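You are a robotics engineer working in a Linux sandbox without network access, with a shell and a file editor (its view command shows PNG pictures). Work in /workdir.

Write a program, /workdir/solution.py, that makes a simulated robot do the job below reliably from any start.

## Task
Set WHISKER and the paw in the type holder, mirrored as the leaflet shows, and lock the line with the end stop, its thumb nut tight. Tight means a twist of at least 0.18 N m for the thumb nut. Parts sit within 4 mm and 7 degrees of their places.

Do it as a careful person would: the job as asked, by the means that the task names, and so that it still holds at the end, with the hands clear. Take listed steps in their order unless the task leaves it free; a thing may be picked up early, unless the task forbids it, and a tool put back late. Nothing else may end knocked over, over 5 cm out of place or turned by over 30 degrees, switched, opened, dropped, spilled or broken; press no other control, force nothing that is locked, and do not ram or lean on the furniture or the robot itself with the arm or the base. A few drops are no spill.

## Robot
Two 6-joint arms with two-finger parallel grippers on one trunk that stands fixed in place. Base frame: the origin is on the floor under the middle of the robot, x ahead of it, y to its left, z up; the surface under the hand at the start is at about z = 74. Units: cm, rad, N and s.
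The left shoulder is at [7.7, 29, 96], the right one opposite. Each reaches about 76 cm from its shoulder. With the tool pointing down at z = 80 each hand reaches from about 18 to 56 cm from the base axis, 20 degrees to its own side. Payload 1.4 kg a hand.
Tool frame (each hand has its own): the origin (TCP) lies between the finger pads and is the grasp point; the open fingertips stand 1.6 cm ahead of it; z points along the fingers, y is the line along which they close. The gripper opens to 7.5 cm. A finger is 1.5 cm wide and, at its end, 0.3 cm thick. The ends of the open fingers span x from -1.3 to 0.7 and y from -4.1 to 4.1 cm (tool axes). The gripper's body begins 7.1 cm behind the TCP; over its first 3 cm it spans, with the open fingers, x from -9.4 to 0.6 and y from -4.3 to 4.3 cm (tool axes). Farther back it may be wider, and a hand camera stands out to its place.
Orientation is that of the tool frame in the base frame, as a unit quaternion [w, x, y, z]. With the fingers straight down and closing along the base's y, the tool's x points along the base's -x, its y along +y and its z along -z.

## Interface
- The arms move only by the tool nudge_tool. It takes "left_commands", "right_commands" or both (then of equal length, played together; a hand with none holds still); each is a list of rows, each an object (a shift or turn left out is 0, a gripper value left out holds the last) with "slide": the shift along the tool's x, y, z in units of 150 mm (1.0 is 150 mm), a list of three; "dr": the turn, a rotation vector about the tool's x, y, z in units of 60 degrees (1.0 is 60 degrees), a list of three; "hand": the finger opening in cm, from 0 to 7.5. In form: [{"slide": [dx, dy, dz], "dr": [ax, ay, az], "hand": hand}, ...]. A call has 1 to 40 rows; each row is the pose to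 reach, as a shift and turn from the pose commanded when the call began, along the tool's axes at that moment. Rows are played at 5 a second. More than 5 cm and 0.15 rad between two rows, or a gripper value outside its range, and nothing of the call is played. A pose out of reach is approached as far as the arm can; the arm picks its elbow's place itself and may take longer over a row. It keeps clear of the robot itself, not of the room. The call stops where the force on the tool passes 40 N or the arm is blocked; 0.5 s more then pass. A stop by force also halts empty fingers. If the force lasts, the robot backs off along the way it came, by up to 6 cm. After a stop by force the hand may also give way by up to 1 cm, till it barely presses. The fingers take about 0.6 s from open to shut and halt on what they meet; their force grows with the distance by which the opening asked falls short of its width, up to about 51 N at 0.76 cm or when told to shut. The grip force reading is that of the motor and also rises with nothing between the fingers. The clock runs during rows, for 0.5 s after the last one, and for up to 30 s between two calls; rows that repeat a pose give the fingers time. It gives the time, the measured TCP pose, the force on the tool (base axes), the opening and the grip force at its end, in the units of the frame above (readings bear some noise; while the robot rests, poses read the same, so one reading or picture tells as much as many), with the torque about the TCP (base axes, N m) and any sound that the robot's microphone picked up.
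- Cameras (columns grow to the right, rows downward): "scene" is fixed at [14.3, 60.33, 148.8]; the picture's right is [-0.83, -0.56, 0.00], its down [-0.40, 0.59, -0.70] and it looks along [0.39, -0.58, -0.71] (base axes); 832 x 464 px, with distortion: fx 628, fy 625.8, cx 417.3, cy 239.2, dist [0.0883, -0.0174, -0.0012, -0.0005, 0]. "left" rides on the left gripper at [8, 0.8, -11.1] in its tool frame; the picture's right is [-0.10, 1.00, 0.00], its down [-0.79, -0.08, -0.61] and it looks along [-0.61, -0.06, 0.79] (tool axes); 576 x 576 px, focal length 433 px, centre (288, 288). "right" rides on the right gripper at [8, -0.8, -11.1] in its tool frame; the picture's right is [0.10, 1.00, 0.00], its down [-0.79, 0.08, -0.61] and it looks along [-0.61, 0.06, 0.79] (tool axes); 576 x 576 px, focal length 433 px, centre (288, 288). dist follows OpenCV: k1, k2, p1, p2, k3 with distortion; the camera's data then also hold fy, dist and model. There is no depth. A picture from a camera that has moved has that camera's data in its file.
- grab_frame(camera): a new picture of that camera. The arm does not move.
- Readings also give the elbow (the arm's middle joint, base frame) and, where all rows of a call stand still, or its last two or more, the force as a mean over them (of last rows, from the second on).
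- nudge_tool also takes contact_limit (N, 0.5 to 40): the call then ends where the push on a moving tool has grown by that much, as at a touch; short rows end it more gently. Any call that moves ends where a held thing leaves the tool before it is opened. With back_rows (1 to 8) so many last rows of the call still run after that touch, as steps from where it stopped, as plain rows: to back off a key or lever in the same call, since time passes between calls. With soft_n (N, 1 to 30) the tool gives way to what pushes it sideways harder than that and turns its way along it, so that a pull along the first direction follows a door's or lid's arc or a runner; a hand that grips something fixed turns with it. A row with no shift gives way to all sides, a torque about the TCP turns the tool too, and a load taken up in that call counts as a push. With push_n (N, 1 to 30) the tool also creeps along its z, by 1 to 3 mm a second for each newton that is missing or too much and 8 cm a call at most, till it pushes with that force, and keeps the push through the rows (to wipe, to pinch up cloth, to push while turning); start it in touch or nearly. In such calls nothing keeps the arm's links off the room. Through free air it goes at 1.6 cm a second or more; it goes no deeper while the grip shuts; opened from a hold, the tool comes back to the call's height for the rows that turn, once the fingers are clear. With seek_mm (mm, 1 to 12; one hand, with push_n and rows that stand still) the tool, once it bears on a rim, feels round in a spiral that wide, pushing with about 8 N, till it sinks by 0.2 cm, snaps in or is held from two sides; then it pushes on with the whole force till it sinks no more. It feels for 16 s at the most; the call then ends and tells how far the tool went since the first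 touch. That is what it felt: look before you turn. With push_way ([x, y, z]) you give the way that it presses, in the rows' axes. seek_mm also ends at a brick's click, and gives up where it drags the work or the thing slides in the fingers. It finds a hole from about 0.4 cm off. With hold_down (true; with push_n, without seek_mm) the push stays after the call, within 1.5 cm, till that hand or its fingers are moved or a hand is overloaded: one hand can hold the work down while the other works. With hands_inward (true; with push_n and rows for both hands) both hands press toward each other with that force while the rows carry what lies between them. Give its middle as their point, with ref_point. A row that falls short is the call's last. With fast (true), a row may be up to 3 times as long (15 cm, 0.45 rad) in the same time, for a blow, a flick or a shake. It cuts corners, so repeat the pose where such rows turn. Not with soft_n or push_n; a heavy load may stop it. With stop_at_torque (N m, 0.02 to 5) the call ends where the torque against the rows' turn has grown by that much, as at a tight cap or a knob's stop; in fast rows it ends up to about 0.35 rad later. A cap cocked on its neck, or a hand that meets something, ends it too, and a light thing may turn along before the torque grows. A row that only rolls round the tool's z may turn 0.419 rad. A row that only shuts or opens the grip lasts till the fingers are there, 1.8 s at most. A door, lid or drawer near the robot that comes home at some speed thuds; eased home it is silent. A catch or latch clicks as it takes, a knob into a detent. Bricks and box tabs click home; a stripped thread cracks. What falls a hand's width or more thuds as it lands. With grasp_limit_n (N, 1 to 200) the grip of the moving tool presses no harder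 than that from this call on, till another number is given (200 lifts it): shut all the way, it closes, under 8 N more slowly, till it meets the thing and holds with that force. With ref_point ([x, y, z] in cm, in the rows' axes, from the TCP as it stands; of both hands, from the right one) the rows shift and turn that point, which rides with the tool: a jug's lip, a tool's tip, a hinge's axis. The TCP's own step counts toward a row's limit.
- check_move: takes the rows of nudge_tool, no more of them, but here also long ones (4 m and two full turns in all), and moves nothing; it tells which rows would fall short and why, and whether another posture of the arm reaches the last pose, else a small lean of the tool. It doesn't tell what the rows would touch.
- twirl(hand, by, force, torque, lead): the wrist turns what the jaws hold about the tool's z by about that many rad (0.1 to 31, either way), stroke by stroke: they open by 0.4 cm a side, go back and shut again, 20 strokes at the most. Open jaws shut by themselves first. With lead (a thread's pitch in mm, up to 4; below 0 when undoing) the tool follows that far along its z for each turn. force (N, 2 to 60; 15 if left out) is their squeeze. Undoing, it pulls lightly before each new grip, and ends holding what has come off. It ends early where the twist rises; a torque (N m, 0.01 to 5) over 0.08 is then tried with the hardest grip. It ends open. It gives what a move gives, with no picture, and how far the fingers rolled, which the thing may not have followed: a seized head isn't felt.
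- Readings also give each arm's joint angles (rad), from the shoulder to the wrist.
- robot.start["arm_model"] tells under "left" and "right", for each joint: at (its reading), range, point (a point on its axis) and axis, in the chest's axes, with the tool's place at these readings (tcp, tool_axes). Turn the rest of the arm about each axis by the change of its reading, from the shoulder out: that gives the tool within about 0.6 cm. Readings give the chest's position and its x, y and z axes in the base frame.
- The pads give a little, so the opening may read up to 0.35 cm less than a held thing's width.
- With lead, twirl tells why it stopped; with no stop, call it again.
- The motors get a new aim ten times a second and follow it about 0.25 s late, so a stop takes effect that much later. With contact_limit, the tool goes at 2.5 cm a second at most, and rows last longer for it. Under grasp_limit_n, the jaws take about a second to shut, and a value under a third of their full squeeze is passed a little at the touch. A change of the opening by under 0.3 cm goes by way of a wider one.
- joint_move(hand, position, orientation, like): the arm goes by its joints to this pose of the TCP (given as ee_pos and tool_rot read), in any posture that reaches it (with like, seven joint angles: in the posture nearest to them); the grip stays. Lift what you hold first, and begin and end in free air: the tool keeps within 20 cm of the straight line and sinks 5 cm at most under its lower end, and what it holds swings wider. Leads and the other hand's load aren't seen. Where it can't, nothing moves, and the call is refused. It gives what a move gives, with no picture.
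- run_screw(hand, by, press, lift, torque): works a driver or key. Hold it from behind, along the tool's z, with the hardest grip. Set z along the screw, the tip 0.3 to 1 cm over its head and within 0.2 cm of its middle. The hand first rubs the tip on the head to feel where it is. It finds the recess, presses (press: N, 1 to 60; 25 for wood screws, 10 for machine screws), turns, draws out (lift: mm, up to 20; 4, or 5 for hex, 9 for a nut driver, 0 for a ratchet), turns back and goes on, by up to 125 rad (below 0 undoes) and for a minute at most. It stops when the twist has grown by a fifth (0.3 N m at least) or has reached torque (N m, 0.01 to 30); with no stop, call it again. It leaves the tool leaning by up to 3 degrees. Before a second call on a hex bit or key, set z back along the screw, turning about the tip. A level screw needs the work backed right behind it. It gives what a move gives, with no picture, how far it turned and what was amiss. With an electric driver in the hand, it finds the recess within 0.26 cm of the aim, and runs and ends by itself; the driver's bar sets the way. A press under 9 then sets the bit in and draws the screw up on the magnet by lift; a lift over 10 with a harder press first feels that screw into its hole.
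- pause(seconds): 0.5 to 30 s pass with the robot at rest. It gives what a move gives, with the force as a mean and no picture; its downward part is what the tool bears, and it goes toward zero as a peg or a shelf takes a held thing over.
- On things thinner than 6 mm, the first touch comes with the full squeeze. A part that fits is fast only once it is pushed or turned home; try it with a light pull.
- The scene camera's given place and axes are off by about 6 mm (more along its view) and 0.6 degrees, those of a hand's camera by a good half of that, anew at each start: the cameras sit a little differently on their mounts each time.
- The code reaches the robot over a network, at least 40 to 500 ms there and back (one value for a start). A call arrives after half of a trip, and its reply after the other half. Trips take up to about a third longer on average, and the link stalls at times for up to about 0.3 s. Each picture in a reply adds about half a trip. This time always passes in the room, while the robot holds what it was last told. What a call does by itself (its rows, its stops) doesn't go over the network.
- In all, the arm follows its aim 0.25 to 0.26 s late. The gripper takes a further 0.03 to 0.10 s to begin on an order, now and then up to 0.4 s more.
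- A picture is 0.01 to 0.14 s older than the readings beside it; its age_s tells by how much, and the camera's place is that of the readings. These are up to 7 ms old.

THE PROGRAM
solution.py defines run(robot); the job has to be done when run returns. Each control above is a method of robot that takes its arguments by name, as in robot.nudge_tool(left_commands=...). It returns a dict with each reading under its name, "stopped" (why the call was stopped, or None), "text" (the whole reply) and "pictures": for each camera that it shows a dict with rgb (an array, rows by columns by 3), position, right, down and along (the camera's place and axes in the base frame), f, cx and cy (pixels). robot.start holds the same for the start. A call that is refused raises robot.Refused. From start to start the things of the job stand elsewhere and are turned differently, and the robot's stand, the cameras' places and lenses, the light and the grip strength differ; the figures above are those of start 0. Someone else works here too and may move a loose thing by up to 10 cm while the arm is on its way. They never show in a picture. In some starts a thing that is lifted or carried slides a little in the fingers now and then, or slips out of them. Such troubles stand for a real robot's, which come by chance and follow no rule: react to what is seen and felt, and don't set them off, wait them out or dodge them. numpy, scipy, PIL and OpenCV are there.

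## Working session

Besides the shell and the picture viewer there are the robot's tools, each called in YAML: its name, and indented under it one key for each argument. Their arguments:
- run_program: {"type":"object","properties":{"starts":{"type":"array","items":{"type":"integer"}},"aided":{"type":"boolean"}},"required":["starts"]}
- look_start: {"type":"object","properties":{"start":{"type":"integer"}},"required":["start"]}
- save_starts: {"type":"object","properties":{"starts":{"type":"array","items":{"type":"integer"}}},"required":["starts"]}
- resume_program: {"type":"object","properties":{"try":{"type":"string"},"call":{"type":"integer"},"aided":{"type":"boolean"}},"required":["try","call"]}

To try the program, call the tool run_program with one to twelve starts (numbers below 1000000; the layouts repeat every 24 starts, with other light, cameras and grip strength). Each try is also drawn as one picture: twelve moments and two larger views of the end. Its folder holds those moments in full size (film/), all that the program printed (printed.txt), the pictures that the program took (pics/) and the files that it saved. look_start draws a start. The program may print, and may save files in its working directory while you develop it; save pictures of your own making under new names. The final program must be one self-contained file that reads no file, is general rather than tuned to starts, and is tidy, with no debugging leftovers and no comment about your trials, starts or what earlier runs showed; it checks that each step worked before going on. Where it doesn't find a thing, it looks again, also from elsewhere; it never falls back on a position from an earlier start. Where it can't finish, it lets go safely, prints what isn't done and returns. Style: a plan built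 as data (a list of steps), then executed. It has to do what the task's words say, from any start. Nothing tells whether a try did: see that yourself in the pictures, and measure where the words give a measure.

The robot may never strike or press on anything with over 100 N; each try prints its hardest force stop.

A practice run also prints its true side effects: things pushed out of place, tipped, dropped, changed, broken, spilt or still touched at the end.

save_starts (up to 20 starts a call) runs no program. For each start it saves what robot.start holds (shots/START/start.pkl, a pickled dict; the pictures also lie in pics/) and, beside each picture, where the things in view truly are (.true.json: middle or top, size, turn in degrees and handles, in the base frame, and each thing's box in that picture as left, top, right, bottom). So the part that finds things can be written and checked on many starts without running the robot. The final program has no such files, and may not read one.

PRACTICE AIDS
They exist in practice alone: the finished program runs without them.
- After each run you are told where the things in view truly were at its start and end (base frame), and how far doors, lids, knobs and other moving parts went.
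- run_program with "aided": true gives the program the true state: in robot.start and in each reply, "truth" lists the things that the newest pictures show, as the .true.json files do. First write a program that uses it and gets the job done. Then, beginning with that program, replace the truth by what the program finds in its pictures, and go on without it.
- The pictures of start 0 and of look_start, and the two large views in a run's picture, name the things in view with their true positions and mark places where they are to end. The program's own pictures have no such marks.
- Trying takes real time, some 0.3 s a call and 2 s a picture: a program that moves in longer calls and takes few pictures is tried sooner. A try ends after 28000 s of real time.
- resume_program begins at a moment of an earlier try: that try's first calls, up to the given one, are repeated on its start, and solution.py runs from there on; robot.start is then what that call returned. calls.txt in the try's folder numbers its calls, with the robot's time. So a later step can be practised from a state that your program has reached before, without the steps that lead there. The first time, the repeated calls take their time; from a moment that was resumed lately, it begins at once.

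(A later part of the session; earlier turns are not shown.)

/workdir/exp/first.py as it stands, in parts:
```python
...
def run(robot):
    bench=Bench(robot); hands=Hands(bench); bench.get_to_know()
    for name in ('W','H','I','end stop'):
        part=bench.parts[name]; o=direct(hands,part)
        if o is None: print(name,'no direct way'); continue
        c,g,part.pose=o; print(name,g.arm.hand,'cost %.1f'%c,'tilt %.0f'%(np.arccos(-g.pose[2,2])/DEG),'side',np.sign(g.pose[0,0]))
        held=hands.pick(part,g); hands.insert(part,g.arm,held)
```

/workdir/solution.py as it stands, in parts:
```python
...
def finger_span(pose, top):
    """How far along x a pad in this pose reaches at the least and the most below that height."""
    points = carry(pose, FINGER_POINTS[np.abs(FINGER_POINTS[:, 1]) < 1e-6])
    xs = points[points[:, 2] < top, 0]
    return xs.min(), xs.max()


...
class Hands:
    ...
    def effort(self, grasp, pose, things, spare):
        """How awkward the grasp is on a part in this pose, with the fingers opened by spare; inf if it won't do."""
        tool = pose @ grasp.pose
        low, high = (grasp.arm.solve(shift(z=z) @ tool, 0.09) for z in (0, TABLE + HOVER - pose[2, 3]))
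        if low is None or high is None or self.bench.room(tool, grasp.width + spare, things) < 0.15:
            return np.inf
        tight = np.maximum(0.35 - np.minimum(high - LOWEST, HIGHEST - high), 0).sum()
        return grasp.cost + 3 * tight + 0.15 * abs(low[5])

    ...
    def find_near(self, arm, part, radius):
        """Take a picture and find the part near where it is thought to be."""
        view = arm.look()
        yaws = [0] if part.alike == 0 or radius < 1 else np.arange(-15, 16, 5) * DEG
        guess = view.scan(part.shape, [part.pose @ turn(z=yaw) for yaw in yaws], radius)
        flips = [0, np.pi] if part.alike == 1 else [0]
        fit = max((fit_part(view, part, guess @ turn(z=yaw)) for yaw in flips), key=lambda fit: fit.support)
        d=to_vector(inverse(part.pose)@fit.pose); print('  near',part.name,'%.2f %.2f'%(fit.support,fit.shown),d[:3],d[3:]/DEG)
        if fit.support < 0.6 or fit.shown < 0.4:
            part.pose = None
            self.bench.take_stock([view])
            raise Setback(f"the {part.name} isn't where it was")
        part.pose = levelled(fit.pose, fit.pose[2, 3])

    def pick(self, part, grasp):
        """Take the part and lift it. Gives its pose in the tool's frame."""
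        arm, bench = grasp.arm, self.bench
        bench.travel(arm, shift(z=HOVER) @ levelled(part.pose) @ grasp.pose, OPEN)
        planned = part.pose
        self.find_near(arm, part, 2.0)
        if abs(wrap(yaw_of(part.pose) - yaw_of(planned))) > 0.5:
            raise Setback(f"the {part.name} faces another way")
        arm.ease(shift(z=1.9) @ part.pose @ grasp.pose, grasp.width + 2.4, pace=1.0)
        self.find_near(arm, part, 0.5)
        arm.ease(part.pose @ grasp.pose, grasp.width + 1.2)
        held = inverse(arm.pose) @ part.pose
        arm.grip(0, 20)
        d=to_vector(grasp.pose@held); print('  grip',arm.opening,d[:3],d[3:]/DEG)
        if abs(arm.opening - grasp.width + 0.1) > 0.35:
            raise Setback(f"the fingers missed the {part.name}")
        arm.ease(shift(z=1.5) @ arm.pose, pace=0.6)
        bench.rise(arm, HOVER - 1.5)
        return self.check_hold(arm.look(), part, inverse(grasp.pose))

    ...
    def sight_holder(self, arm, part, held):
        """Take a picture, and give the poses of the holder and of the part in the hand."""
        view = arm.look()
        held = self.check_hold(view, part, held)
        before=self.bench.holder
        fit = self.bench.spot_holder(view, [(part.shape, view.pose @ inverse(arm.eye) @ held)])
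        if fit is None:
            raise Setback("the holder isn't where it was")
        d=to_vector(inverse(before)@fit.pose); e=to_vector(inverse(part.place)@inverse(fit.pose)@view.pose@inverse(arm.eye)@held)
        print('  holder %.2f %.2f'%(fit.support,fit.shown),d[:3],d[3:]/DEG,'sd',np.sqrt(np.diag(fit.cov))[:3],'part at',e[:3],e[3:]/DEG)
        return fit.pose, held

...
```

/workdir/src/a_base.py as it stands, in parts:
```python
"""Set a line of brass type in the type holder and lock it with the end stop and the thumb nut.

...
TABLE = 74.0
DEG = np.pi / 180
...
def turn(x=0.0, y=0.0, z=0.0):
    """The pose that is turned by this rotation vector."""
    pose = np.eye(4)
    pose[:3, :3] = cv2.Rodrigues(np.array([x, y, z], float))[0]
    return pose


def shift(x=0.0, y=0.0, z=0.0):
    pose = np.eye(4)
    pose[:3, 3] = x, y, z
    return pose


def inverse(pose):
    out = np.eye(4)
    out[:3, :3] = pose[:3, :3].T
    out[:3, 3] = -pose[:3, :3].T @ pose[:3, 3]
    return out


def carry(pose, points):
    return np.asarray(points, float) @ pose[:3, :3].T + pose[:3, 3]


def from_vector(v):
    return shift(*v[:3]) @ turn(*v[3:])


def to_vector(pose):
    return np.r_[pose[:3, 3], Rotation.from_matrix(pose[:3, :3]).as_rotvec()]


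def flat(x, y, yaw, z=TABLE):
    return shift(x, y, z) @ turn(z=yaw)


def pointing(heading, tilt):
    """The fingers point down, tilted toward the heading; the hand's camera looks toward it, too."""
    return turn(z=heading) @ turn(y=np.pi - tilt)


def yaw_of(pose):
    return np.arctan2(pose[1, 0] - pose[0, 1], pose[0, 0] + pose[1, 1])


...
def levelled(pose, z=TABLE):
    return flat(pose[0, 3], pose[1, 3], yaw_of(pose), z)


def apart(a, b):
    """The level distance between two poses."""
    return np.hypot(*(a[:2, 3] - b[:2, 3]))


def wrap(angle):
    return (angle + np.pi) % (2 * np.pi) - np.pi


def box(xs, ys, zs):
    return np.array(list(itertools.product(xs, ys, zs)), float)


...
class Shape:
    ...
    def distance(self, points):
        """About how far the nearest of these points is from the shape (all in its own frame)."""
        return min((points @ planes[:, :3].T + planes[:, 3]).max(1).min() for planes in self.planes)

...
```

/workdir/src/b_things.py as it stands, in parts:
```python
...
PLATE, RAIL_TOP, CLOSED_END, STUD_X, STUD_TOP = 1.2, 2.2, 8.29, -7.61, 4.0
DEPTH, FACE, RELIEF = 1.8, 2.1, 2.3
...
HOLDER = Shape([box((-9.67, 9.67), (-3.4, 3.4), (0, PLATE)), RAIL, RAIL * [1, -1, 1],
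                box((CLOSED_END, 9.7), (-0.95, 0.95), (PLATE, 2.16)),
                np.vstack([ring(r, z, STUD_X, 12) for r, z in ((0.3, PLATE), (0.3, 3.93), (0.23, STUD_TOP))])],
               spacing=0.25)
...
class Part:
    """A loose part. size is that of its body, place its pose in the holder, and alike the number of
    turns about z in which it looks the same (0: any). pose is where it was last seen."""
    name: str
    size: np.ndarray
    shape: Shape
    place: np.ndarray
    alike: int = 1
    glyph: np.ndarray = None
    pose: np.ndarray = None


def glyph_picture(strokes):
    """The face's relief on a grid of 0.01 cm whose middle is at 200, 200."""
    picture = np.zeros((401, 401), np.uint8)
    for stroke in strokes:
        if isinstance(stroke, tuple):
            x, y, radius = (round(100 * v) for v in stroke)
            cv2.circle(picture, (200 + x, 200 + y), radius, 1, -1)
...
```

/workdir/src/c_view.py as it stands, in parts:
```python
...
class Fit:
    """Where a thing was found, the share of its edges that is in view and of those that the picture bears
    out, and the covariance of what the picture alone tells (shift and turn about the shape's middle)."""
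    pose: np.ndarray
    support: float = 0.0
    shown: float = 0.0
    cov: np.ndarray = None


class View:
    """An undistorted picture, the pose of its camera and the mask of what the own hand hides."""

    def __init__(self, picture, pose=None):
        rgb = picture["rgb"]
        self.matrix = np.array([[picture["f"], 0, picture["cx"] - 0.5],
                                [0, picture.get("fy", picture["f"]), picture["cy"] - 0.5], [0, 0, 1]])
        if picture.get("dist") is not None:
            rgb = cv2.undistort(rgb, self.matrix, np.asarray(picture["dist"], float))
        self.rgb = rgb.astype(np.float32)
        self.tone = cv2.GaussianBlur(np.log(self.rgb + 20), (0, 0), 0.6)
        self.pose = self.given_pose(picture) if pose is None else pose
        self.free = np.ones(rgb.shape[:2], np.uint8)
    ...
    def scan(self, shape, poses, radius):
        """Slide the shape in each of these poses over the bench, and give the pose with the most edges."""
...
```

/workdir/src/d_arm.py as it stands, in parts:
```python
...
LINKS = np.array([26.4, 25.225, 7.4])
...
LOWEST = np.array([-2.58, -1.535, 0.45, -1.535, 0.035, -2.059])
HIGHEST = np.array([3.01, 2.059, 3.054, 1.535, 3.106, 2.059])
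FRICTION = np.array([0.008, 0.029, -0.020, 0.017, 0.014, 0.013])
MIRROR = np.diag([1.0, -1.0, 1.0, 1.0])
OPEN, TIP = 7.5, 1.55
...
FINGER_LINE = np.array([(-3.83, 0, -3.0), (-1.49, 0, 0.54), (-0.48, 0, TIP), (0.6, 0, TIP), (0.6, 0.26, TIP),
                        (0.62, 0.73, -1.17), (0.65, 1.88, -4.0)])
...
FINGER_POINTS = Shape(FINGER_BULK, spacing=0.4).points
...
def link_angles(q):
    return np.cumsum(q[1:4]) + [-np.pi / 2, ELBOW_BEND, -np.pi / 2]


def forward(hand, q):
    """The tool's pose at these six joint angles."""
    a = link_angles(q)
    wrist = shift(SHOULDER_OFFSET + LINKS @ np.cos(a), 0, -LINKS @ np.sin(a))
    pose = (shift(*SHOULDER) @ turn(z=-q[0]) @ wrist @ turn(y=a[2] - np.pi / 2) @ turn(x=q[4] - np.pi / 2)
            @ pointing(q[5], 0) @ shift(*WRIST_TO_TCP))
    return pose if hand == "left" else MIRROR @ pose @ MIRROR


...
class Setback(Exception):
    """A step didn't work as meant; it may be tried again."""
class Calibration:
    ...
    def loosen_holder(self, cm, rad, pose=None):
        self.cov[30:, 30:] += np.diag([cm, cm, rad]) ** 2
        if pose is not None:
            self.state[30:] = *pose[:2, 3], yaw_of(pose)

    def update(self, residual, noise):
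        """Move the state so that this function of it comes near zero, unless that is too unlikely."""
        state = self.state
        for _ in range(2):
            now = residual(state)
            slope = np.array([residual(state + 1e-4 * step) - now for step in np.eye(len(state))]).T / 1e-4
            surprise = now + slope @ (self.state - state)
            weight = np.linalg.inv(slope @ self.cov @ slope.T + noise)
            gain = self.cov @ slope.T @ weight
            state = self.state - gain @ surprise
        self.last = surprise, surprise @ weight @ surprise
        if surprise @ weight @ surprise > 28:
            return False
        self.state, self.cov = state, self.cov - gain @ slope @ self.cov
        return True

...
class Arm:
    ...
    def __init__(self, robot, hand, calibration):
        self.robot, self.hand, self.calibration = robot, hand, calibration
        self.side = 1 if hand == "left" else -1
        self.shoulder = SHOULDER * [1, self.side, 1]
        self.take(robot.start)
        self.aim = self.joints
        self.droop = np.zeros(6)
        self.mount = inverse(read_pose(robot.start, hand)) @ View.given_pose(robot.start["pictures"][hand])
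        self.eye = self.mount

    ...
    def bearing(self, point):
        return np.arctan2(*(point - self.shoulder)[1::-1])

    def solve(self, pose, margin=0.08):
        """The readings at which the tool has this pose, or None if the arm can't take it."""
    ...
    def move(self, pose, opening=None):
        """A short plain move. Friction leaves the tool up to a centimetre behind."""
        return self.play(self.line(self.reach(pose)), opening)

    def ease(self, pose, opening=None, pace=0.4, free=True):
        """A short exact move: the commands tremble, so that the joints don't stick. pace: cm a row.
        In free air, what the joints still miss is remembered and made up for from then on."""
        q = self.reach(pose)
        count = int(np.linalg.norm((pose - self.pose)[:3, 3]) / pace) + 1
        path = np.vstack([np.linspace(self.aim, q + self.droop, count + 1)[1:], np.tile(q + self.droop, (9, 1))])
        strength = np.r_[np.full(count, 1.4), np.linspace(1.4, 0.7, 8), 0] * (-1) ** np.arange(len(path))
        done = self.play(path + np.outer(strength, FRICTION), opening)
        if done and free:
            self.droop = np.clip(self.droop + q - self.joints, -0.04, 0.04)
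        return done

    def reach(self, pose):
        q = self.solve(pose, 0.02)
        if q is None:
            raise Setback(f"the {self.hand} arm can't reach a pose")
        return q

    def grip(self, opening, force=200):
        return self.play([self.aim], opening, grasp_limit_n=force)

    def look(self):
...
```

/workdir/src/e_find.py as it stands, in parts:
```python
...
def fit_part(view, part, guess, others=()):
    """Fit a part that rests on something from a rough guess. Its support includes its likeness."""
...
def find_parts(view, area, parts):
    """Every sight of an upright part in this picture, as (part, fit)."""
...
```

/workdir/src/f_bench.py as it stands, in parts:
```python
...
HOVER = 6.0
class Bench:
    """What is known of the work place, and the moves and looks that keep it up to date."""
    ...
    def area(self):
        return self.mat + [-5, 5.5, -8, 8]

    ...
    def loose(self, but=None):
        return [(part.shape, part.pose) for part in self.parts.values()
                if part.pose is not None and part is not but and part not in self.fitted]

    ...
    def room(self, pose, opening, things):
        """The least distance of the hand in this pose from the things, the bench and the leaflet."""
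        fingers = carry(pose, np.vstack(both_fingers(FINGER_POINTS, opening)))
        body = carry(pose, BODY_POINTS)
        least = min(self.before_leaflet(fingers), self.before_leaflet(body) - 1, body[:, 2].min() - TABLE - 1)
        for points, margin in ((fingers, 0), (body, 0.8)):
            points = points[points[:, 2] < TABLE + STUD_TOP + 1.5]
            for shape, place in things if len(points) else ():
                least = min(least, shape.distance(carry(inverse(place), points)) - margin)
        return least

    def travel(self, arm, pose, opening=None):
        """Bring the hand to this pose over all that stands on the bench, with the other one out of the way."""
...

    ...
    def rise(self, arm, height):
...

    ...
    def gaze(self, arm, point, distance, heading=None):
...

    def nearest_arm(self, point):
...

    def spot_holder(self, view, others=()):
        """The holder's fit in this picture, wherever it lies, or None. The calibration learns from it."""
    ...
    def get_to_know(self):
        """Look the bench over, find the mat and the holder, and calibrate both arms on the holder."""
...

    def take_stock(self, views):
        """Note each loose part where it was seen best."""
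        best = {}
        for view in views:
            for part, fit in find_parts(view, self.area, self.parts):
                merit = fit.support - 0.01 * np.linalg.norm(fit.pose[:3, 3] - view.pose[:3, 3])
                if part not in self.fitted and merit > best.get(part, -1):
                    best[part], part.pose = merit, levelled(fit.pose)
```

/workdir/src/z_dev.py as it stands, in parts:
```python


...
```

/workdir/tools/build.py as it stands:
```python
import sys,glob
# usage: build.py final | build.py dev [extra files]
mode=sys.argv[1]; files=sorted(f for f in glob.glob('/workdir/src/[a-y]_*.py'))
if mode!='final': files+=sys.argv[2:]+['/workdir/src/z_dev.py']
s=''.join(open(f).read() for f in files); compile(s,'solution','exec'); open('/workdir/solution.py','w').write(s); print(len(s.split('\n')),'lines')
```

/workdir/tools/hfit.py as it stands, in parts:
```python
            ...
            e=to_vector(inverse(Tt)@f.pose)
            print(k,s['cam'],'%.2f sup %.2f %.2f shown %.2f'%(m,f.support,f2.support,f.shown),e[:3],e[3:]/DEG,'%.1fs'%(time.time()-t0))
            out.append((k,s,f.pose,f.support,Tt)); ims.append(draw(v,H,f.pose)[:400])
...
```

```bash
cd /workdir && python3 - <<'E'
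import re
p='src/d_arm.py'; s=open(p).read()
s=s.replace('''FRICTION = np.array([0.008, 0.029, -0.020, 0.017, 0.014, 0.013])
''','''DROOP = np.array([0.0, -0.005, -0.003, 0.0, 0.0, 0.0])
''')
s=s.replace('''def forward(hand, q):''','''def tremble(q):
    """How far the commands have to swing from row to row to just keep each joint from sticking."""
    return np.array([0.017, 0.009 + 0.001 * LINKS @ np.cos(link_angles(q)), -0.028, 0.025, 0.028, 0.027])


def forward(hand, q):''')
s=s.replace("self.droop = np.zeros(6)","self.droop = DROOP")
a=s.index("    def ease("); b=s.index("    def reach(")
s=s[:a]+'''    def ease(self, pose, opening=None, pace=0.4, free=True):
        """A short exact move: the commands tremble, so that the joints don't stick and the arm gives way
        like a spring of about 3 N a cm. pace: cm a row. In free air the arm's droop is learnt, too."""
        q = self.reach(pose)
        count = int(np.linalg.norm((pose - self.pose)[:3, 3]) / pace) + 1
        path = np.vstack([np.linspace(self.aim, q + self.droop, count + 1)[1:], np.tile(q + self.droop, (8, 1))])
        strength = np.r_[np.ones(count), np.linspace(1.15, 0.7, 7), 0] * (-1) ** np.arange(len(path))
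        if not self.play(path + np.outer(strength, tremble(q)), opening):
            raise Setback(f"the {self.hand} arm was stopped")
        if free:
            self.droop = np.clip(self.droop + 0.6 * (q - self.joints), DROOP - 0.015, DROOP + 0.015)

'''+s[b:]
s=s.replace("        self.last = surprise, surprise @ weight @ surprise\n","")
open(p,'w').write(s)

p='src/c_view.py'; s=open(p).read()
s=s.replace('''    cov: np.ndarray = None

''','''    cov: np.ndarray = None

    def follow(self, new, shape, drift):
        """Weigh this against a newer fit, the thing having drifted by about so much in between."""
        middle = shift(*shape.middle)
        change = to_vector(inverse(self.pose @ middle) @ new.pose @ middle)
        prior = self.cov + np.diag(drift) ** 2
        weight = np.linalg.inv(prior + new.cov)
        if change @ weight @ change > 25:
            return new
        gain = prior @ weight
        pose = self.pose @ middle @ from_vector(gain @ change) @ inverse(middle)
        return Fit(pose, new.support, new.shown, prior - gain @ prior)

''',1)
open(p,'w').write(s)

p='src/f_bench.py'; s=open(p).read()
s=s.replace('''            for shape, place in things if len(points) else ():
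                least = min(least, shape.distance(carry(inverse(place), points)) - margin)
''','''            for shape, place in things if len(points) else ():
                if apart(place, pose) < 22:
                    least = min(least, shape.distance(carry(inverse(place), points)) - margin)
''')
open(p,'w').write(s)
E
cat > src/g_hands.py <<'E'


# ---------------------------------------------------------------------------------- choosing grasps

LEAD = 0.7


@dataclass(eq=False)
class Grasp:
    """A way to hold a part: the tool's pose in the part's frame, the width held, whether the part can
    be set in the holder like that, and how awkward it is."""
    arm: Arm
    pose: np.ndarray
    width: float
    final: bool
    cost: float


def finger_span(pose, top):
    """How far along x a pad in this pose reaches at the least and the most below that height."""
    points = carry(pose, FINGER_POINTS[np.abs(FINGER_POINTS[:, 1]) < 1e-6])
    xs = points[points[:, 2] < top, 0]
    return xs.min(), xs.max()


def grasps(arms, part):
    """The grasps from above. On a type that is to be set, the pads end flush with its leading side."""
    tips = {"end stop": 0.75, "thumb nut": 0.5}.get(part.name, 1.15)
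    for quarter, tilt in itertools.product(range(4 if part.alike else 1), (0, 15, 30, 42, -15)):
        across = quarter % 2 == 1
        length, width = part.size[1::-1] if across else part.size[:2]
        pose = pointing(0, tilt * DEG)
        pose = shift(z=tips - carry(pose, FINGER_LINE)[:, 2].min()) @ pose
        offset = -np.mean(finger_span(pose, tips + 0.65))
        if part.glyph is not None and not across:
            low, high = finger_span(pose, RELIEF)
            offset = min(offset, length / 2 - high) if quarter == 0 else max(offset, -length / 2 - low)
        if abs(carry(pose, FINGER_LINE[2:4])[:, 0].mean() + offset) < length / 2 - 0.15:
            pose = turn(z=quarter * np.pi / 2) @ shift(offset) @ pose
            for arm in arms:
                yield Grasp(arm, pose, width, not across and (part.alike or tilt == 0), (tilt / 20) ** 2 + 0.3 * (tilt < 0))


def aliases(part, pose):
    """The poses that are the same as this one for a part of that symmetry."""
    count = part.alike or 12
    return [pose @ turn(z=2 * np.pi * k / count) for k in range(count)]


class Planner:
    """Finds out how a part gets into the holder: at once, or by way of a spot where it is gripped anew."""

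    def __init__(self, bench):
        self.bench = bench

    def effort(self, grasp, pose, things, spare):
        """How awkward the grasp is on a part in this pose, with the fingers opened by spare; inf if it won't do."""
        tool = pose @ grasp.pose
        high = grasp.arm.solve(shift(z=TABLE + HOVER - pose[2, 3]) @ tool, 0.09)
        if high is None or grasp.arm.solve(tool, 0.09) is None:
            return np.inf
        room = self.bench.room(tool, grasp.width + spare, things)
        if room < 0.15:
            return np.inf
        tight = np.maximum(0.35 - np.minimum(high - LOWEST, HIGHEST - high), 0).sum()
        return grasp.cost + 3 * tight + 0.15 * abs(high[5]) + 3 * max(0.8 - room, 0)

    def takes(self, part, ways, pose):
        """The grasps that work on the part when it stands loose in this pose, as (effort, grasp, alias)."""
        things = [*self.bench.loose(part), (HOLDER, self.bench.holder), *self.bench.line(but=part)]
        options = [(self.effort(grasp, alias, things, 1.2), grasp, alias)
                   for grasp in ways for alias in aliases(part, pose)]
        return sorted((option for option in options if option[0] < np.inf), key=lambda option: option[0])

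    def sets(self, part, ways, holder):
        """The grasps with which the part can be set in the holder, as (effort, grasp, place)."""
        places = [part.place] if part.alike else aliases(part, part.place)
        options = [(max(self.effort(grasp, holder @ shift(-back) @ place, self.bench.loose(part), 1.0)
                        for back in (-1.0, LEAD)), grasp, place) for grasp in ways if grasp.final for place in places]
        return sorted((option for option in options if option[0] < np.inf), key=lambda option: option[0])

    def free_spots(self, part):
        """Poses in which the part could be put down on the mat, clear of all else, in random order."""
        bench, rng = self.bench, np.random.default_rng(0)
        for _ in range(1500):
            x, y = rng.uniform(bench.mat[::2] + 2.5, bench.mat[1::2] - 2.5)
            spot = flat(x, y, rng.uniform(-np.pi, np.pi))
            things = [*bench.loose(part), (HOLDER, bench.holder)]
            if all(shape.distance(carry(inverse(place), [(x, y, TABLE + 0.5)])) > 2 + part.size[0] / 2
                   for shape, place in things):
                yield spot

    def route(self, part):
        """The part's next move, as (grasp, pose to take it in, where to put it, whether that is its place)."""
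        ways = list(grasps(self.bench.arms, part))
        takes, sets = self.takes(part, ways, part.pose), self.sets(part, ways, self.bench.holder)
        best, route = np.inf, None
        for (first, grasp, alias), (last, same, place) in itertools.product(takes, sets):
            if grasp is same and first + last < best:
                best, route = first + last, (grasp, alias, place, True)
        if not takes or not sets:
            return None
        firsts = {grasp: (effort, alias) for effort, grasp, alias in takes[:6][::-1]}
        lasts = {grasp: effort for effort, grasp, _ in sets[::-1] if effort < sets[0][0] + 2}
        least = takes[0][0] + sets[0][0] + 4
        for count, spot in enumerate(self.free_spots(part)):
            if best < least + 0.5 + 0.04 * count:
                break
            onward = [effort + lasts[grasp] for effort, grasp, _ in self.takes(part, lasts, spot)]
            for effort, grasp, alias in self.takes(part, firsts, spot) if onward else ():
                total = firsts[grasp][0] + effort + min(onward) + 4 + 0.02 * apart(spot, part.pose)
                if total < best:
                    best, route = total, (grasp, firsts[grasp][1], alias, False)
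        print('route',part.name,'%.1f'%best,'n',count,route and (route[0].arm.hand,'tilt %.0f'%(np.arccos(-route[0].pose[2,2])/DEG),'q %.0f'%(np.arctan2(route[0].pose[0,1],route[0].pose[1,1])/DEG),route[3] or route[2][:2,3]))
        return route


# ---------------------------------------------------------------------------------- handling

class Hold:
    """A part in a hand, from when it is picked up until it is let go."""

    def __init__(self, bench, part, grasp):
        self.bench, self.part, self.grasp, self.arm = bench, part, grasp, grasp.arm
        self.held = self.holder = None

    def find(self, radius):
        """Take a picture and find the loose part near where it is thought to be."""
        part, view = self.part, self.arm.look()
        yaws = [0] if part.alike == 0 or radius < 1 else np.arange(-15, 16, 5) * DEG
        guess = view.scan(part.shape, [part.pose @ turn(z=yaw) for yaw in yaws], radius)
        flips = [0, np.pi] if part.alike == 1 else [0]
        fit = max((fit_part(view, part, guess @ turn(z=yaw)) for yaw in flips), key=lambda fit: fit.support)
        d=to_vector(inverse(part.pose)@fit.pose); print('  near',part.name,'%.2f %.2f'%(fit.support,fit.shown),d[:3],'%.1f'%(d[5]/DEG))
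        if fit.support < 0.6 or fit.shown < 0.4:
            part.pose = None
            self.bench.take_stock([view])
            raise Setback(f"the {part.name} isn't where it was")
        turned = abs(wrap(yaw_of(fit.pose) - yaw_of(part.pose)))
        part.pose = levelled(fit.pose, fit.pose[2, 3])
        if turned > 0.5:
            raise Setback(f"the {part.name} faces another way")

    def pick(self):
        arm, part, grasp = self.arm, self.part, self.grasp
        self.bench.travel(arm, shift(z=HOVER) @ levelled(part.pose) @ grasp.pose, OPEN)
        self.find(2.0)
        arm.ease(shift(z=1.9) @ part.pose @ grasp.pose, grasp.width + 2.4, pace=1.0)
        self.find(0.5)
        for _ in range(3):
            arm.ease(part.pose @ grasp.pose, grasp.width + 1.2)
            miss = (arm.pose - part.pose @ grasp.pose)[:3, 3]
            print('  down',miss)
            if np.abs(miss).max() < 0.13:
                break
        arm.grip(0, 20)
        if abs(arm.opening - grasp.width + 0.1) > 0.35:
            raise Setback(f"the fingers missed the {part.name}")
        self.held = Fit(inverse(grasp.pose), cov=np.diag(self.play() / 2) ** 2)
        arm.ease(shift(z=1.5) @ arm.pose, pace=0.6)
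        self.bench.rise(arm, HOVER - 1.5)
        self.see_part(arm.look())

    def play(self):
        """How far the part may lie off in the fingers: it can slide on the pads and turn about their normal."""
        across = np.abs(self.grasp.pose[:3, 1])
        return np.r_[0.25 - 0.2 * across, 0.008 + 0.04 * across] * [1, 1, 1, 1, 1, 1 if self.part.alike else 0.01]

    def see_part(self, view, others=()):
        """Check how the part lies between the fingers."""
        tool = view.pose @ inverse(self.arm.eye)
        fit = view.fit(self.part.shape, tool @ self.held.pose, self.play(), others, reach=14)
        d=to_vector(inverse(tool@self.held.pose)@fit.pose); self.dbg='hold %.2f %.2f %s %.1f'%(fit.support,fit.shown,d[:3],np.linalg.norm(d[3:])/DEG)
        if fit.support < 0.5:
            print(self.dbg)
            raise Setback(f"the {self.part.name} isn't in the hand as it should be")
        fit.pose = inverse(tool) @ fit.pose
        self.held = self.held.follow(fit, self.part.shape, self.play() / 10)

    def see_holder(self, drift=0.03):
        """Take a picture of the part over the holder. Gives its shift and turn from its place."""
        bench, view = self.bench, self.arm.look()
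        if self.holder is None:
            self.see_part(view)
            self.holder = bench.spot_holder(view, [(self.part.shape, self.arm.pose @ self.held.pose)])
            if self.holder is None:
                raise Setback("the holder isn't where it was")
            fit=self.holder; d=np.zeros(6)
        else:
            line = bench.line(self.holder.pose, self.part)
            self.see_part(view, [(HOLDER, self.holder.pose), *line])
            fit = view.fit(HOLDER, self.holder.pose, [0.1 + drift, 0.1 + drift, 0.1, 0.01, 0.01, 0.01 + drift / 10],
                           [(self.part.shape, self.arm.pose @ self.held.pose), *line], reach=10)
            d=to_vector(inverse(self.holder.pose)@fit.pose)
            if fit.support < 0.5:
                raise Setback("the holder isn't where it was")
            self.holder = self.holder.follow(fit, HOLDER, [drift, drift, 0.03, 0.004, 0.004, drift / 7])
        off = to_vector(inverse(self.holder.pose @ self.place) @ self.arm.pose @ self.held.pose)
        off = np.r_[self.place[:3, :3] @ off[:3], self.place[:3, :3] @ off[3:]]
        print('  ',self.dbg,'| holder %.2f'%fit.support,d[:3],'sd',np.sqrt(np.diag(self.holder.cov))[:3],'| at',off[:3],(off[3:]/DEG).round(1))
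        return off

    def over(self, height, back=0.0):
        """The tool's pose that has the part so far over its place and short of it."""
        holder = self.bench.holder if self.holder is None else self.holder.pose
        return holder @ shift(-back, 0, height) @ self.place @ inverse(self.held.pose)

    def line_up(self, height, back, slack):
        for _ in range(5):
            self.arm.ease(self.over(height, back), pace=0.8)
            off = self.see_holder()
            if np.all(np.abs(off[:3] - [-back, 0, height]) < slack) and np.abs(off[3:]).max() < 1.5 * DEG:
                return

    def approach(self, place):
        self.place = place
        self.bench.travel(self.arm, self.over(HOVER - place[2, 3]))
        self.see_holder()

    def lower(self, rim, back, slack, depth):
        """Line the part up over this rim, and lower it until it is no higher than depth over its place."""
        height = rim - self.place[2, 3] + 0.45
        self.line_up(height + 1.3, back, 0.3)
        for _ in range(4):
            self.line_up(height, back, slack)
            self.arm.ease(self.over(-0.6, back), pace=0.25, free=False)
            off = self.see_holder(0.15)
            if off[2] < depth:
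                return
        raise Setback(f"the {self.part.name} doesn't go in")

    def push_home(self, push):
        tips = carry(inverse(self.held.pose), FINGER_LINE)[:, 2].min()
        height = max(0.05, RAIL_TOP - PLATE - tips + 0.1)
        for extra in (0, 0.5, 1.0):
            self.arm.ease(self.over(height, -push - extra), pace=0.3, free=False)
            if self.see_holder(0.2)[0] > -0.15:
                return

    def let_go(self):
        arm = self.arm
        arm.ease(arm.pose, free=False)
        arm.grip(arm.opening + 1.0)
        self.held = None
        arm.ease(shift(z=1.8) @ arm.pose, pace=0.6)
        arm.move(shift(z=3.5) @ arm.pose, OPEN)

    def put(self, spot):
        """Put the part down on the mat."""
        arm, part = self.arm, self.part
        self.bench.travel(arm, shift(z=HOVER) @ spot @ inverse(self.held.pose))
        self.see_part(arm.look())
        goal = spot @ inverse(self.held.pose)
        arm.ease(shift(z=1.3) @ goal, pace=1.0)
        for depth in (0.6, 1.2, 1.8):
            arm.ease(shift(z=-depth) @ goal, pace=0.3, free=False)
            print('  put',depth,(arm.pose-goal)[:3,3])
            if arm.pose[2, 3] > goal[2, 3] - depth + 0.3:
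                break
        part.pose = arm.pose @ self.held.pose
        part.pose = levelled(part.pose, part.pose[2, 3])
        self.let_go()
        self.find(1.0)

    def check_set(self):
        bench, part = self.bench, self.part
        bench.calibration.loosen_holder(0.2, 0.02)
        bench.fitted[part] = part.place
        view = self.arm.look()
        fit = bench.spot_holder(view)
        own = fit_part(view, part, fit.pose @ part.place, [(HOLDER, fit.pose), *bench.line(fit.pose, part)])
        e=to_vector(inverse(fit.pose@part.place)@own.pose); print('  SET',part.name,'%.2f %.2f'%(own.support,fit.support),e[:3],e[3:]/DEG)
E
cat > exp/second.py <<'E'

def fetch(bench,part):
    planner=Planner(bench)
    for _ in range(4):
        grasp,part.pose,goal,final=planner.route(part)
        hold=Hold(bench,part,grasp); hold.pick()
        if final:
            hold.approach(goal); return hold
        hold.put(goal)
def run(robot):
    bench=Bench(robot); bench.get_to_know()
    for name,part in bench.parts.items():
        hold=fetch(bench,part)
        if part.glyph is not None:
            hold.lower(RAIL_TOP,LEAD,[0.25,0.08,0.3],0.35); hold.push_home(0.5+0.1*len(bench.fitted))
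        elif part.alike:
            hold.lower(STUD_TOP,0,[0.08,0.08,0.3],0.5)
        else:
            hold.line_up(3.2,0,0.2); hold.line_up(1.8,0,[0.05,0.05,0.25]); 
            _pickle.dump((hold.arm.hand,hold.arm.aim,hold.arm.droop,hold.arm.eye,hold.arm.mount,bench.calibration.state,hold.holder.pose,hold.held.pose,hold.place),open('state.pkl','wb'))
            return
        hold.let_go(); hold.check_set()
E
python3 tools/build.py dev exp/second.py
```

```text
1303 lines
```

run_program:
  starts: [21]
  aided: true

```text
start 21: the program ran to its end; ended at 65 s after 32 calls; force stops 0; side effects: none; picture: runs/011_start21/film.png
truly, at the start (base frame, cm): type holder middle [38.4, 5.7, 76.0], turned 86.0 degrees; brass w type middle [34.5, 26.0, 75.1], turned -138.0 degrees; brass h type middle [28.1, 30.1, 75.1], turned 163.0 degrees; brass i type middle [47.0, -0.1, 75.1], turned -28.0 degrees; brass s type middle [48.4, 10.2, 75.1], turned 89.0 degrees; brass k type middle [28.3, 1.3, 75.1], turned 82.0 degrees; brass e type middle [51.3, -4.1, 75.1], turned -80.0 degrees; brass r type middle [42.5, 20.0, 75.1], turned -58.0 degrees; brass paw type middle [28.8, 17.8, 75.1], turned 66.0 degrees; end stop middle [53.6, 16.9, 74.7], turned 2.0 degrees; thumb nut middle [42.0, -15.8, 74.8], turned 135.0 degrees; black leather ring middle [39.8, 34.0, 74.6], turned -90.0 degrees; steel pommel middle [47.3, 33.5, 74.6], turned -90.0 degrees; red leather ring middle [39.8, 40.5, 74.6], turned -90.0 degrees; collar middle [30.3, -27.8, 74.8], turned 110.0 degrees; brown leather ring middle [47.3, 40.5, 74.6], turned -90.0 degrees
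truly, at the end (base frame, cm): type holder middle [38.4, 5.7, 76.0], turned 86.0 degrees; brass w type middle [43.5, 29.8, 75.1], turned -140.0 degrees; brass h type middle [28.1, 30.1, 75.1], turned 163.0 degrees; brass i type middle [47.0, -0.1, 75.1], turned -28.0 degrees; brass s type middle [48.4, 10.2, 75.1], turned 89.0 degrees; brass k type middle [28.3, 1.3, 75.1], turned 82.0 degrees; brass e type middle [51.3, -4.1, 75.1], turned -80.0 degrees; brass r type middle [42.5, 20.0, 75.1], turned -58.0 degrees; brass paw type middle [28.8, 17.8, 75.1], turned 66.0 degrees; end stop middle [53.6, 16.9, 74.7], turned 2.0 degrees; thumb nut middle [42.0, -15.8, 74.8], turned 135.0 degrees; black leather ring middle [39.8, 34.0, 74.6], turned -90.0 degrees; black leather ring middle [32.3, 40.5, 74.6], turned -90.0 degrees; steel pommel middle [47.3, 33.5, 74.6], turned -90.0 degrees; beige leather ring middle [33.8, 47.0, 74.6], turned -90.0 degrees; dome nut middle [54.8, 33.5, 75.1], turned -90.0 degrees
truly, parts that move: order box wall top turns from 90 (shut) to 0 (open) degrees: -0 at the start, -0 to -0 on the way, -0 at the end; order box front wall turns from 90 (shut) to 0 (open) degrees: -0 at the start, -0 to -0 on the way, -0 at the end; order box inner wall turns from 90 (shut) to 0 (open) degrees: -0 at the start, -0 to -0 on the way, -0 at the end
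vote 1.67 mat [ 26.5   59.75 -19.    26.25] missing []
route W 0.3 n 0 ('left', 'tilt 0', 'q -180', True)
  near W 0.90 1.00 [-0.11  0.31 -0.18] -0.6
  near W 0.03 1.00 [ 0.39 -0.61 -0.13] -0.6
Traceback (most recent call last):
  File "solution.py", line 1300, in run
    try: _run(_rec)
         ~~~~^^^^^^
  File "solution.py", line 1264, in run
    hold=fetch(bench,part)
  File "solution.py", line 1257, in fetch
    hold=Hold(bench,part,grasp); hold.pick()
                                 ~~~~~~~~~^^
  File "solution.py", line 1128, in pick
    self.find(0.5)
    ~~~~~~~~~^^^^^
  File "solution.py", line 1117, in find
    raise Setback(f"the {part.name} isn't where it was")
<run_path>.Setback: the W isn't where it was
```

```bash
cd /workdir && python3 - <<'E'
p='src/f_bench.py'; s=open(p).read()
a=s.index("    def take_stock(")
s=s[:a]+'''    def take_stock(self, views):
        """Note each missing part where these pictures show it best."""
        best = {part: -1 for part in self.parts.values() if part.pose is None and part not in self.fitted}
        for view in views:
            for part, fit in find_parts(view, self.area, self.parts):
                merit = fit.support - 0.01 * np.linalg.norm(fit.pose[:3, 3] - view.pose[:3, 3])
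                if merit > best.get(part, 1):
                    best[part], part.pose = merit, levelled(fit.pose)

    def search(self, part):
        """Look for a missing part: first about where it was lost, then all over, then from other sides."""
        area = self.area
        points = list(box(np.linspace(area[0] + 7, area[1] - 7, 3), np.linspace(area[2] + 9, area[3] - 9, 3), (TABLE,)))
        looks = [(point, 28, swing) for swing in (0, 0.9) for point in points]
        if part.lost is not None:
            looks.sort(key=lambda look: (look[2], np.linalg.norm(look[0] - part.lost)))
            looks = [(part.lost + [x, 0, 0], 33, 0) for x in (-4, 7)] + looks
        for point, distance, swing in looks:
            if part.pose is not None:
                return
            arm = self.nearest_arm(point)
            view = self.gaze(arm, point, distance, arm.bearing(point) + swing * arm.side)
            if view is not None:
                self.take_stock([view])
        if part.pose is None:
            raise Setback(f"the {part.name} wasn't found")
'''
s=s.replace("return self.mat + [-5, 5.5, -8, 8]","return self.mat + [-5, 5.5, -9, 9]")
open(p,'w').write(s)
p='src/b_things.py'; s=open(p).read()
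s=s.replace('''    pose: np.ndarray = None


def glyph_picture''','''    pose: np.ndarray = None
    lost: np.ndarray = None

    def lose(self, pose):
        """It is no longer where it was thought to be."""
        self.pose, self.lost = None, np.r_[pose[:2, 3], TABLE]


def glyph_picture''')
open(p,'w').write(s)
p='src/g_hands.py'; s=open(p).read()
s=s.replace('''            part.pose = None
            self.bench.take_stock([view])''','''            part.lose(part.pose)
            self.bench.take_stock([view])''')
open(p,'w').write(s)
E
cat > exp/second.py <<'E'

class Job:
    def __init__(self, robot):
        self.bench = Bench(robot)
        self.planner = Planner(self.bench)
        self.hold = None

    def fetch(self, part):
        """Bring the part over its place, gripping it anew on the way if need be."""
        for _ in range(4):
            for other in self.bench.parts.values():
                if other not in self.bench.fitted:
                    self.bench.search(other)
            route = self.planner.route(part)
            if route is None:
                raise Setback(f"no arm can bring the {part.name} to its place")
            grasp, part.pose, goal, final = route
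            self.hold = Hold(self.bench, part, grasp)
            self.hold.pick()
            if final:
                return self.hold.approach(goal)
            self.hold.put(goal)
        raise Setback(f"the {part.name} couldn't be gripped the right way")

    def recover(self):
        hold, self.hold = self.hold, None
        if hold is None: return
        arm = hold.arm
        self.bench.rise(arm, max(TABLE + HOVER + 2 - arm.pose[2, 3], 0))
        if hold.held is not None:
            print('HELD', arm.opening)
            raise RuntimeError('held')

    def set(self,name):
        bench=self.bench; part=bench.parts[name]
        self.fetch(part); hold=self.hold
        if part.glyph is not None:
            hold.lower(RAIL_TOP,LEAD,[0.25,0.08,0.3],0.35); hold.push_home(0.5+0.1*len(bench.fitted))
        elif part.alike:
            hold.lower(STUD_TOP,0,[0.08,0.08,0.3],0.5)
        else:
            hold.line_up(3.2,0,0.2); hold.line_up(1.8,0,[0.05,0.05,0.25]); 
            _pickle.dump((hold.arm.hand,hold.arm.aim,hold.arm.droop,hold.arm.eye,hold.arm.mount,bench.calibration.state,hold.holder.pose,hold.held.pose,hold.place),open('state.pkl','wb'))
            return
        hold.let_go(); hold.check_set()

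def run(robot):
    job=Job(robot); job.bench.get_to_know()
    for name in job.bench.parts:
        for _ in range(4):
            try:
                job.set(name); break
            except Setback as e:
                print('SETBACK',e); job.recover()
E
python3 tools/build.py dev exp/second.py
```

```text
1358 lines
```

run_program:
  starts: [21]
  aided: true

```text
start 21: the program ran to its end; ended at 391 s after 230 calls; force stops 0; side effects: type k is still touched; picture: runs/012_start21/film.png
truly, at the start (base frame, cm): type holder middle [38.4, 5.7, 76.0], turned 86.0 degrees; brass w type middle [34.5, 26.0, 75.1], turned -138.0 degrees; brass h type middle [28.1, 30.1, 75.1], turned 163.0 degrees; brass i type middle [47.0, -0.1, 75.1], turned -28.0 degrees; brass s type middle [48.4, 10.2, 75.1], turned 89.0 degrees; brass k type middle [28.3, 1.3, 75.1], turned 82.0 degrees; brass e type middle [51.3, -4.1, 75.1], turned -80.0 degrees; brass r type middle [42.5, 20.0, 75.1], turned -58.0 degrees; brass paw type middle [28.8, 17.8, 75.1], turned 66.0 degrees; end stop middle [53.6, 16.9, 74.7], turned 2.0 degrees; thumb nut middle [42.0, -15.8, 74.8], turned 135.0 degrees; black leather ring middle [39.8, 34.0, 74.6], turned -90.0 degrees; steel pommel middle [47.3, 33.5, 74.6], turned -90.0 degrees; red leather ring middle [39.8, 40.5, 74.6], turned -90.0 degrees; collar middle [30.3, -27.8, 74.8], turned 110.0 degrees; brown leather ring middle [47.3, 40.5, 74.6], turned -90.0 degrees
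truly, at the end (base frame, cm): type holder middle [38.5, 5.7, 76.0], turned 86.0 degrees; brass w type middle [39.0, 12.9, 76.3], turned 86.0 degrees; brass h type middle [38.9, 10.9, 76.3], turned 87.0 degrees; brass i type middle [38.8, 9.5, 76.3], turned -93.0 degrees; brass s type middle [38.6, 8.0, 76.3], turned 84.0 degrees; brass k type middle [38.9, 5.4, 79.5], turned 85.0 degrees; brass e type middle [51.3, -4.1, 75.1], turned -80.0 degrees; brass r type middle [42.5, 20.0, 75.1], turned -58.0 degrees; end stop middle [53.6, 16.9, 74.7], turned 2.0 degrees; thumb nut middle [42.0, -15.8, 74.8], turned 135.0 degrees; order box right front ear middle [33.0, -42.7, 74.1], turned to -0.0 degrees (shut 90.0, open 0.0); collar middle [30.3, -27.8, 74.8], turned 110.0 degrees; black leather ring middle [39.8, 34.0, 74.6], turned -90.0 degrees; order box right side middle [33.0, -53.9, 74.1], turned to 0.0 degrees (shut 90.0, open 0.0); steel pommel middle [47.3, 33.5, 74.6], turned -90.0 degrees; purse middle [38.1, -27.8, 74.9], turned -86.0 degrees
truly, parts that move: order box wall top turns from 90 (shut) to 0 (open) degrees: -0 at the start, -0 to -0 on the way, -0 at the end; order box front wall turns from 90 (shut) to 0 (open) degrees: -0 at the start, -0 to -0 on the way, -0 at the end; order box inner wall turns from 90 (shut) to 0 (open) degrees: -0 at the start, -0 to -0 on the way, -0 at the end; order box right front ear turns from 90 (shut) to 0 (open) degrees: -0 at the start, -0 to -0 on the way, -0 at the end; order box right side turns from 90 (shut) to 0 (open) degrees: 0 at the start, 0 to 0 on the way, 0 at the end
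 [-0.11  0.01 -0.08] 1.2 | holder 0.84 [-0.01  0.01  0.07] sd [0.09 0.01 0.03] | at [-0.51  0.17  1.  ] [ 0.4 -0.1  0.1]
   hold 0.96 0.56 [ 0.06 -0.    0.06] 0.3 | holder 0.85 [-0.01  0.   -0.01] sd [0.08 0.01 0.03] | at [-0.54  0.17  1.67] [ 0.2 -0.  -0.1]
   hold 0.98 0.56 [0.03 0.   0.04] 0.2 | holder 0.78 [-0.01  0.05 -0.02] sd [0.07 0.01 0.03] | at [-0.88 -0.25  1.9 ] [-0.5  0.4  0.1]
   hold 0.98 0.56 [0.03 0.   0.03] 0.2 | holder 0.75 [-0.03 -0.01 -0.  ] sd [0.07 0.01 0.03] | at [-0.9  -0.26  1.83] [-0.4  0.3  0.1]
   hold 0.97 0.56 [ 0.03 -0.    0.04] 0.1 | holder 0.75 [-0.03 -0.02 -0.02] sd [0.07 0.01 0.03] | at [-0.78 -0.11  1.58] [-0.2  0.  -0. ]
   hold 0.97 0.56 [0.03 0.   0.04] 0.1 | holder 0.79 [ 0.22 -0.09  0.12] sd [0.09 0.01 0.03] | at [-1.   -0.35  0.93] [-0.6  0.4 -0.1]
   hold 0.97 0.56 [ 0.02 -0.    0.03] 0.1 | holder 0.84 [ 0.07  0.04 -0.03] sd [0.08 0.01 0.03] | at [-0.75 -0.    1.14] [-0.1 -0.  -0.1]
   hold 0.97 0.56 [0.02 0.   0.04] 0.1 | holder 0.81 [ 0.05  0.04 -0.03] sd [0.08 0.01 0.03] | at [-0.66  0.18  1.28] [ 0.2 -0.2  0. ]
   hold 0.98 0.56 [ 0.02 -0.    0.03] 0.0 | holder 0.82 [-0.06 -0.09 -0.  ] sd [0.07 0.01 0.03] | at [-0.57  0.26  1.42] [ 0.2 -0.4 -0.1]
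   hold 0.97 0.56 [ 0.02 -0.    0.03] 0.1 | holder 0.83 [-0.02  0.05 -0.01] sd [0.07 0.01 0.03] | at [-0.61  0.12  1.4 ] [-0.  -0.1 -0.1]
   hold 0.97 0.56 [ 0.   -0.    0.01] 0.1 | holder 0.85 [-0.05 -0.01  0.01] sd [0.07 0.01 0.03] | at [-0.72 -0.02  1.52] [-0.2  0.1  0.1]
   hold 0.96 0.56 [0.02 0.   0.02] 0.1 | holder 0.73 [ 0.03 -0.   -0.07] sd [0.09 0.01 0.03] | at [-1.12 -0.45  1.06] [-0.9  0.6 -0.1]
SETBACK the K doesn't go in
HELD 1.78
Traceback (most recent call last):
  File "solution.py", line 1326, in run
    job.set(name); break
    ~~~~~~~^^^^^^
  File "solution.py", line 1312, in set
    hold.lower(RAIL_TOP,LEAD,[0.25,0.08,0.3],0.35); hold.push_home(0.5+0.1*len(bench.fitted))
    ~~~~~~~~~~^^^^^^^^^^^^^^^^^^^^^^^^^^^^^^^^^^^^
  File "solution.py", line 1232, in lower
    raise Setback(f"the {self.part.name} doesn't go in")
<run_path>.Setback: the K doesn't go in

During handling of the above exception, another exception occurred:

Traceback (most recent call last):
  File "solution.py", line 1355, in run
    try: _run(_rec)
         ~~~~^^^^^^
  File "solution.py", line 1328, in run
    print('SETBACK',e); job.recover()
                        ~~~~~~~~~~~^^
  File "solution.py", line 1306, in recover
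    raise RuntimeError('held')
RuntimeError: held
```

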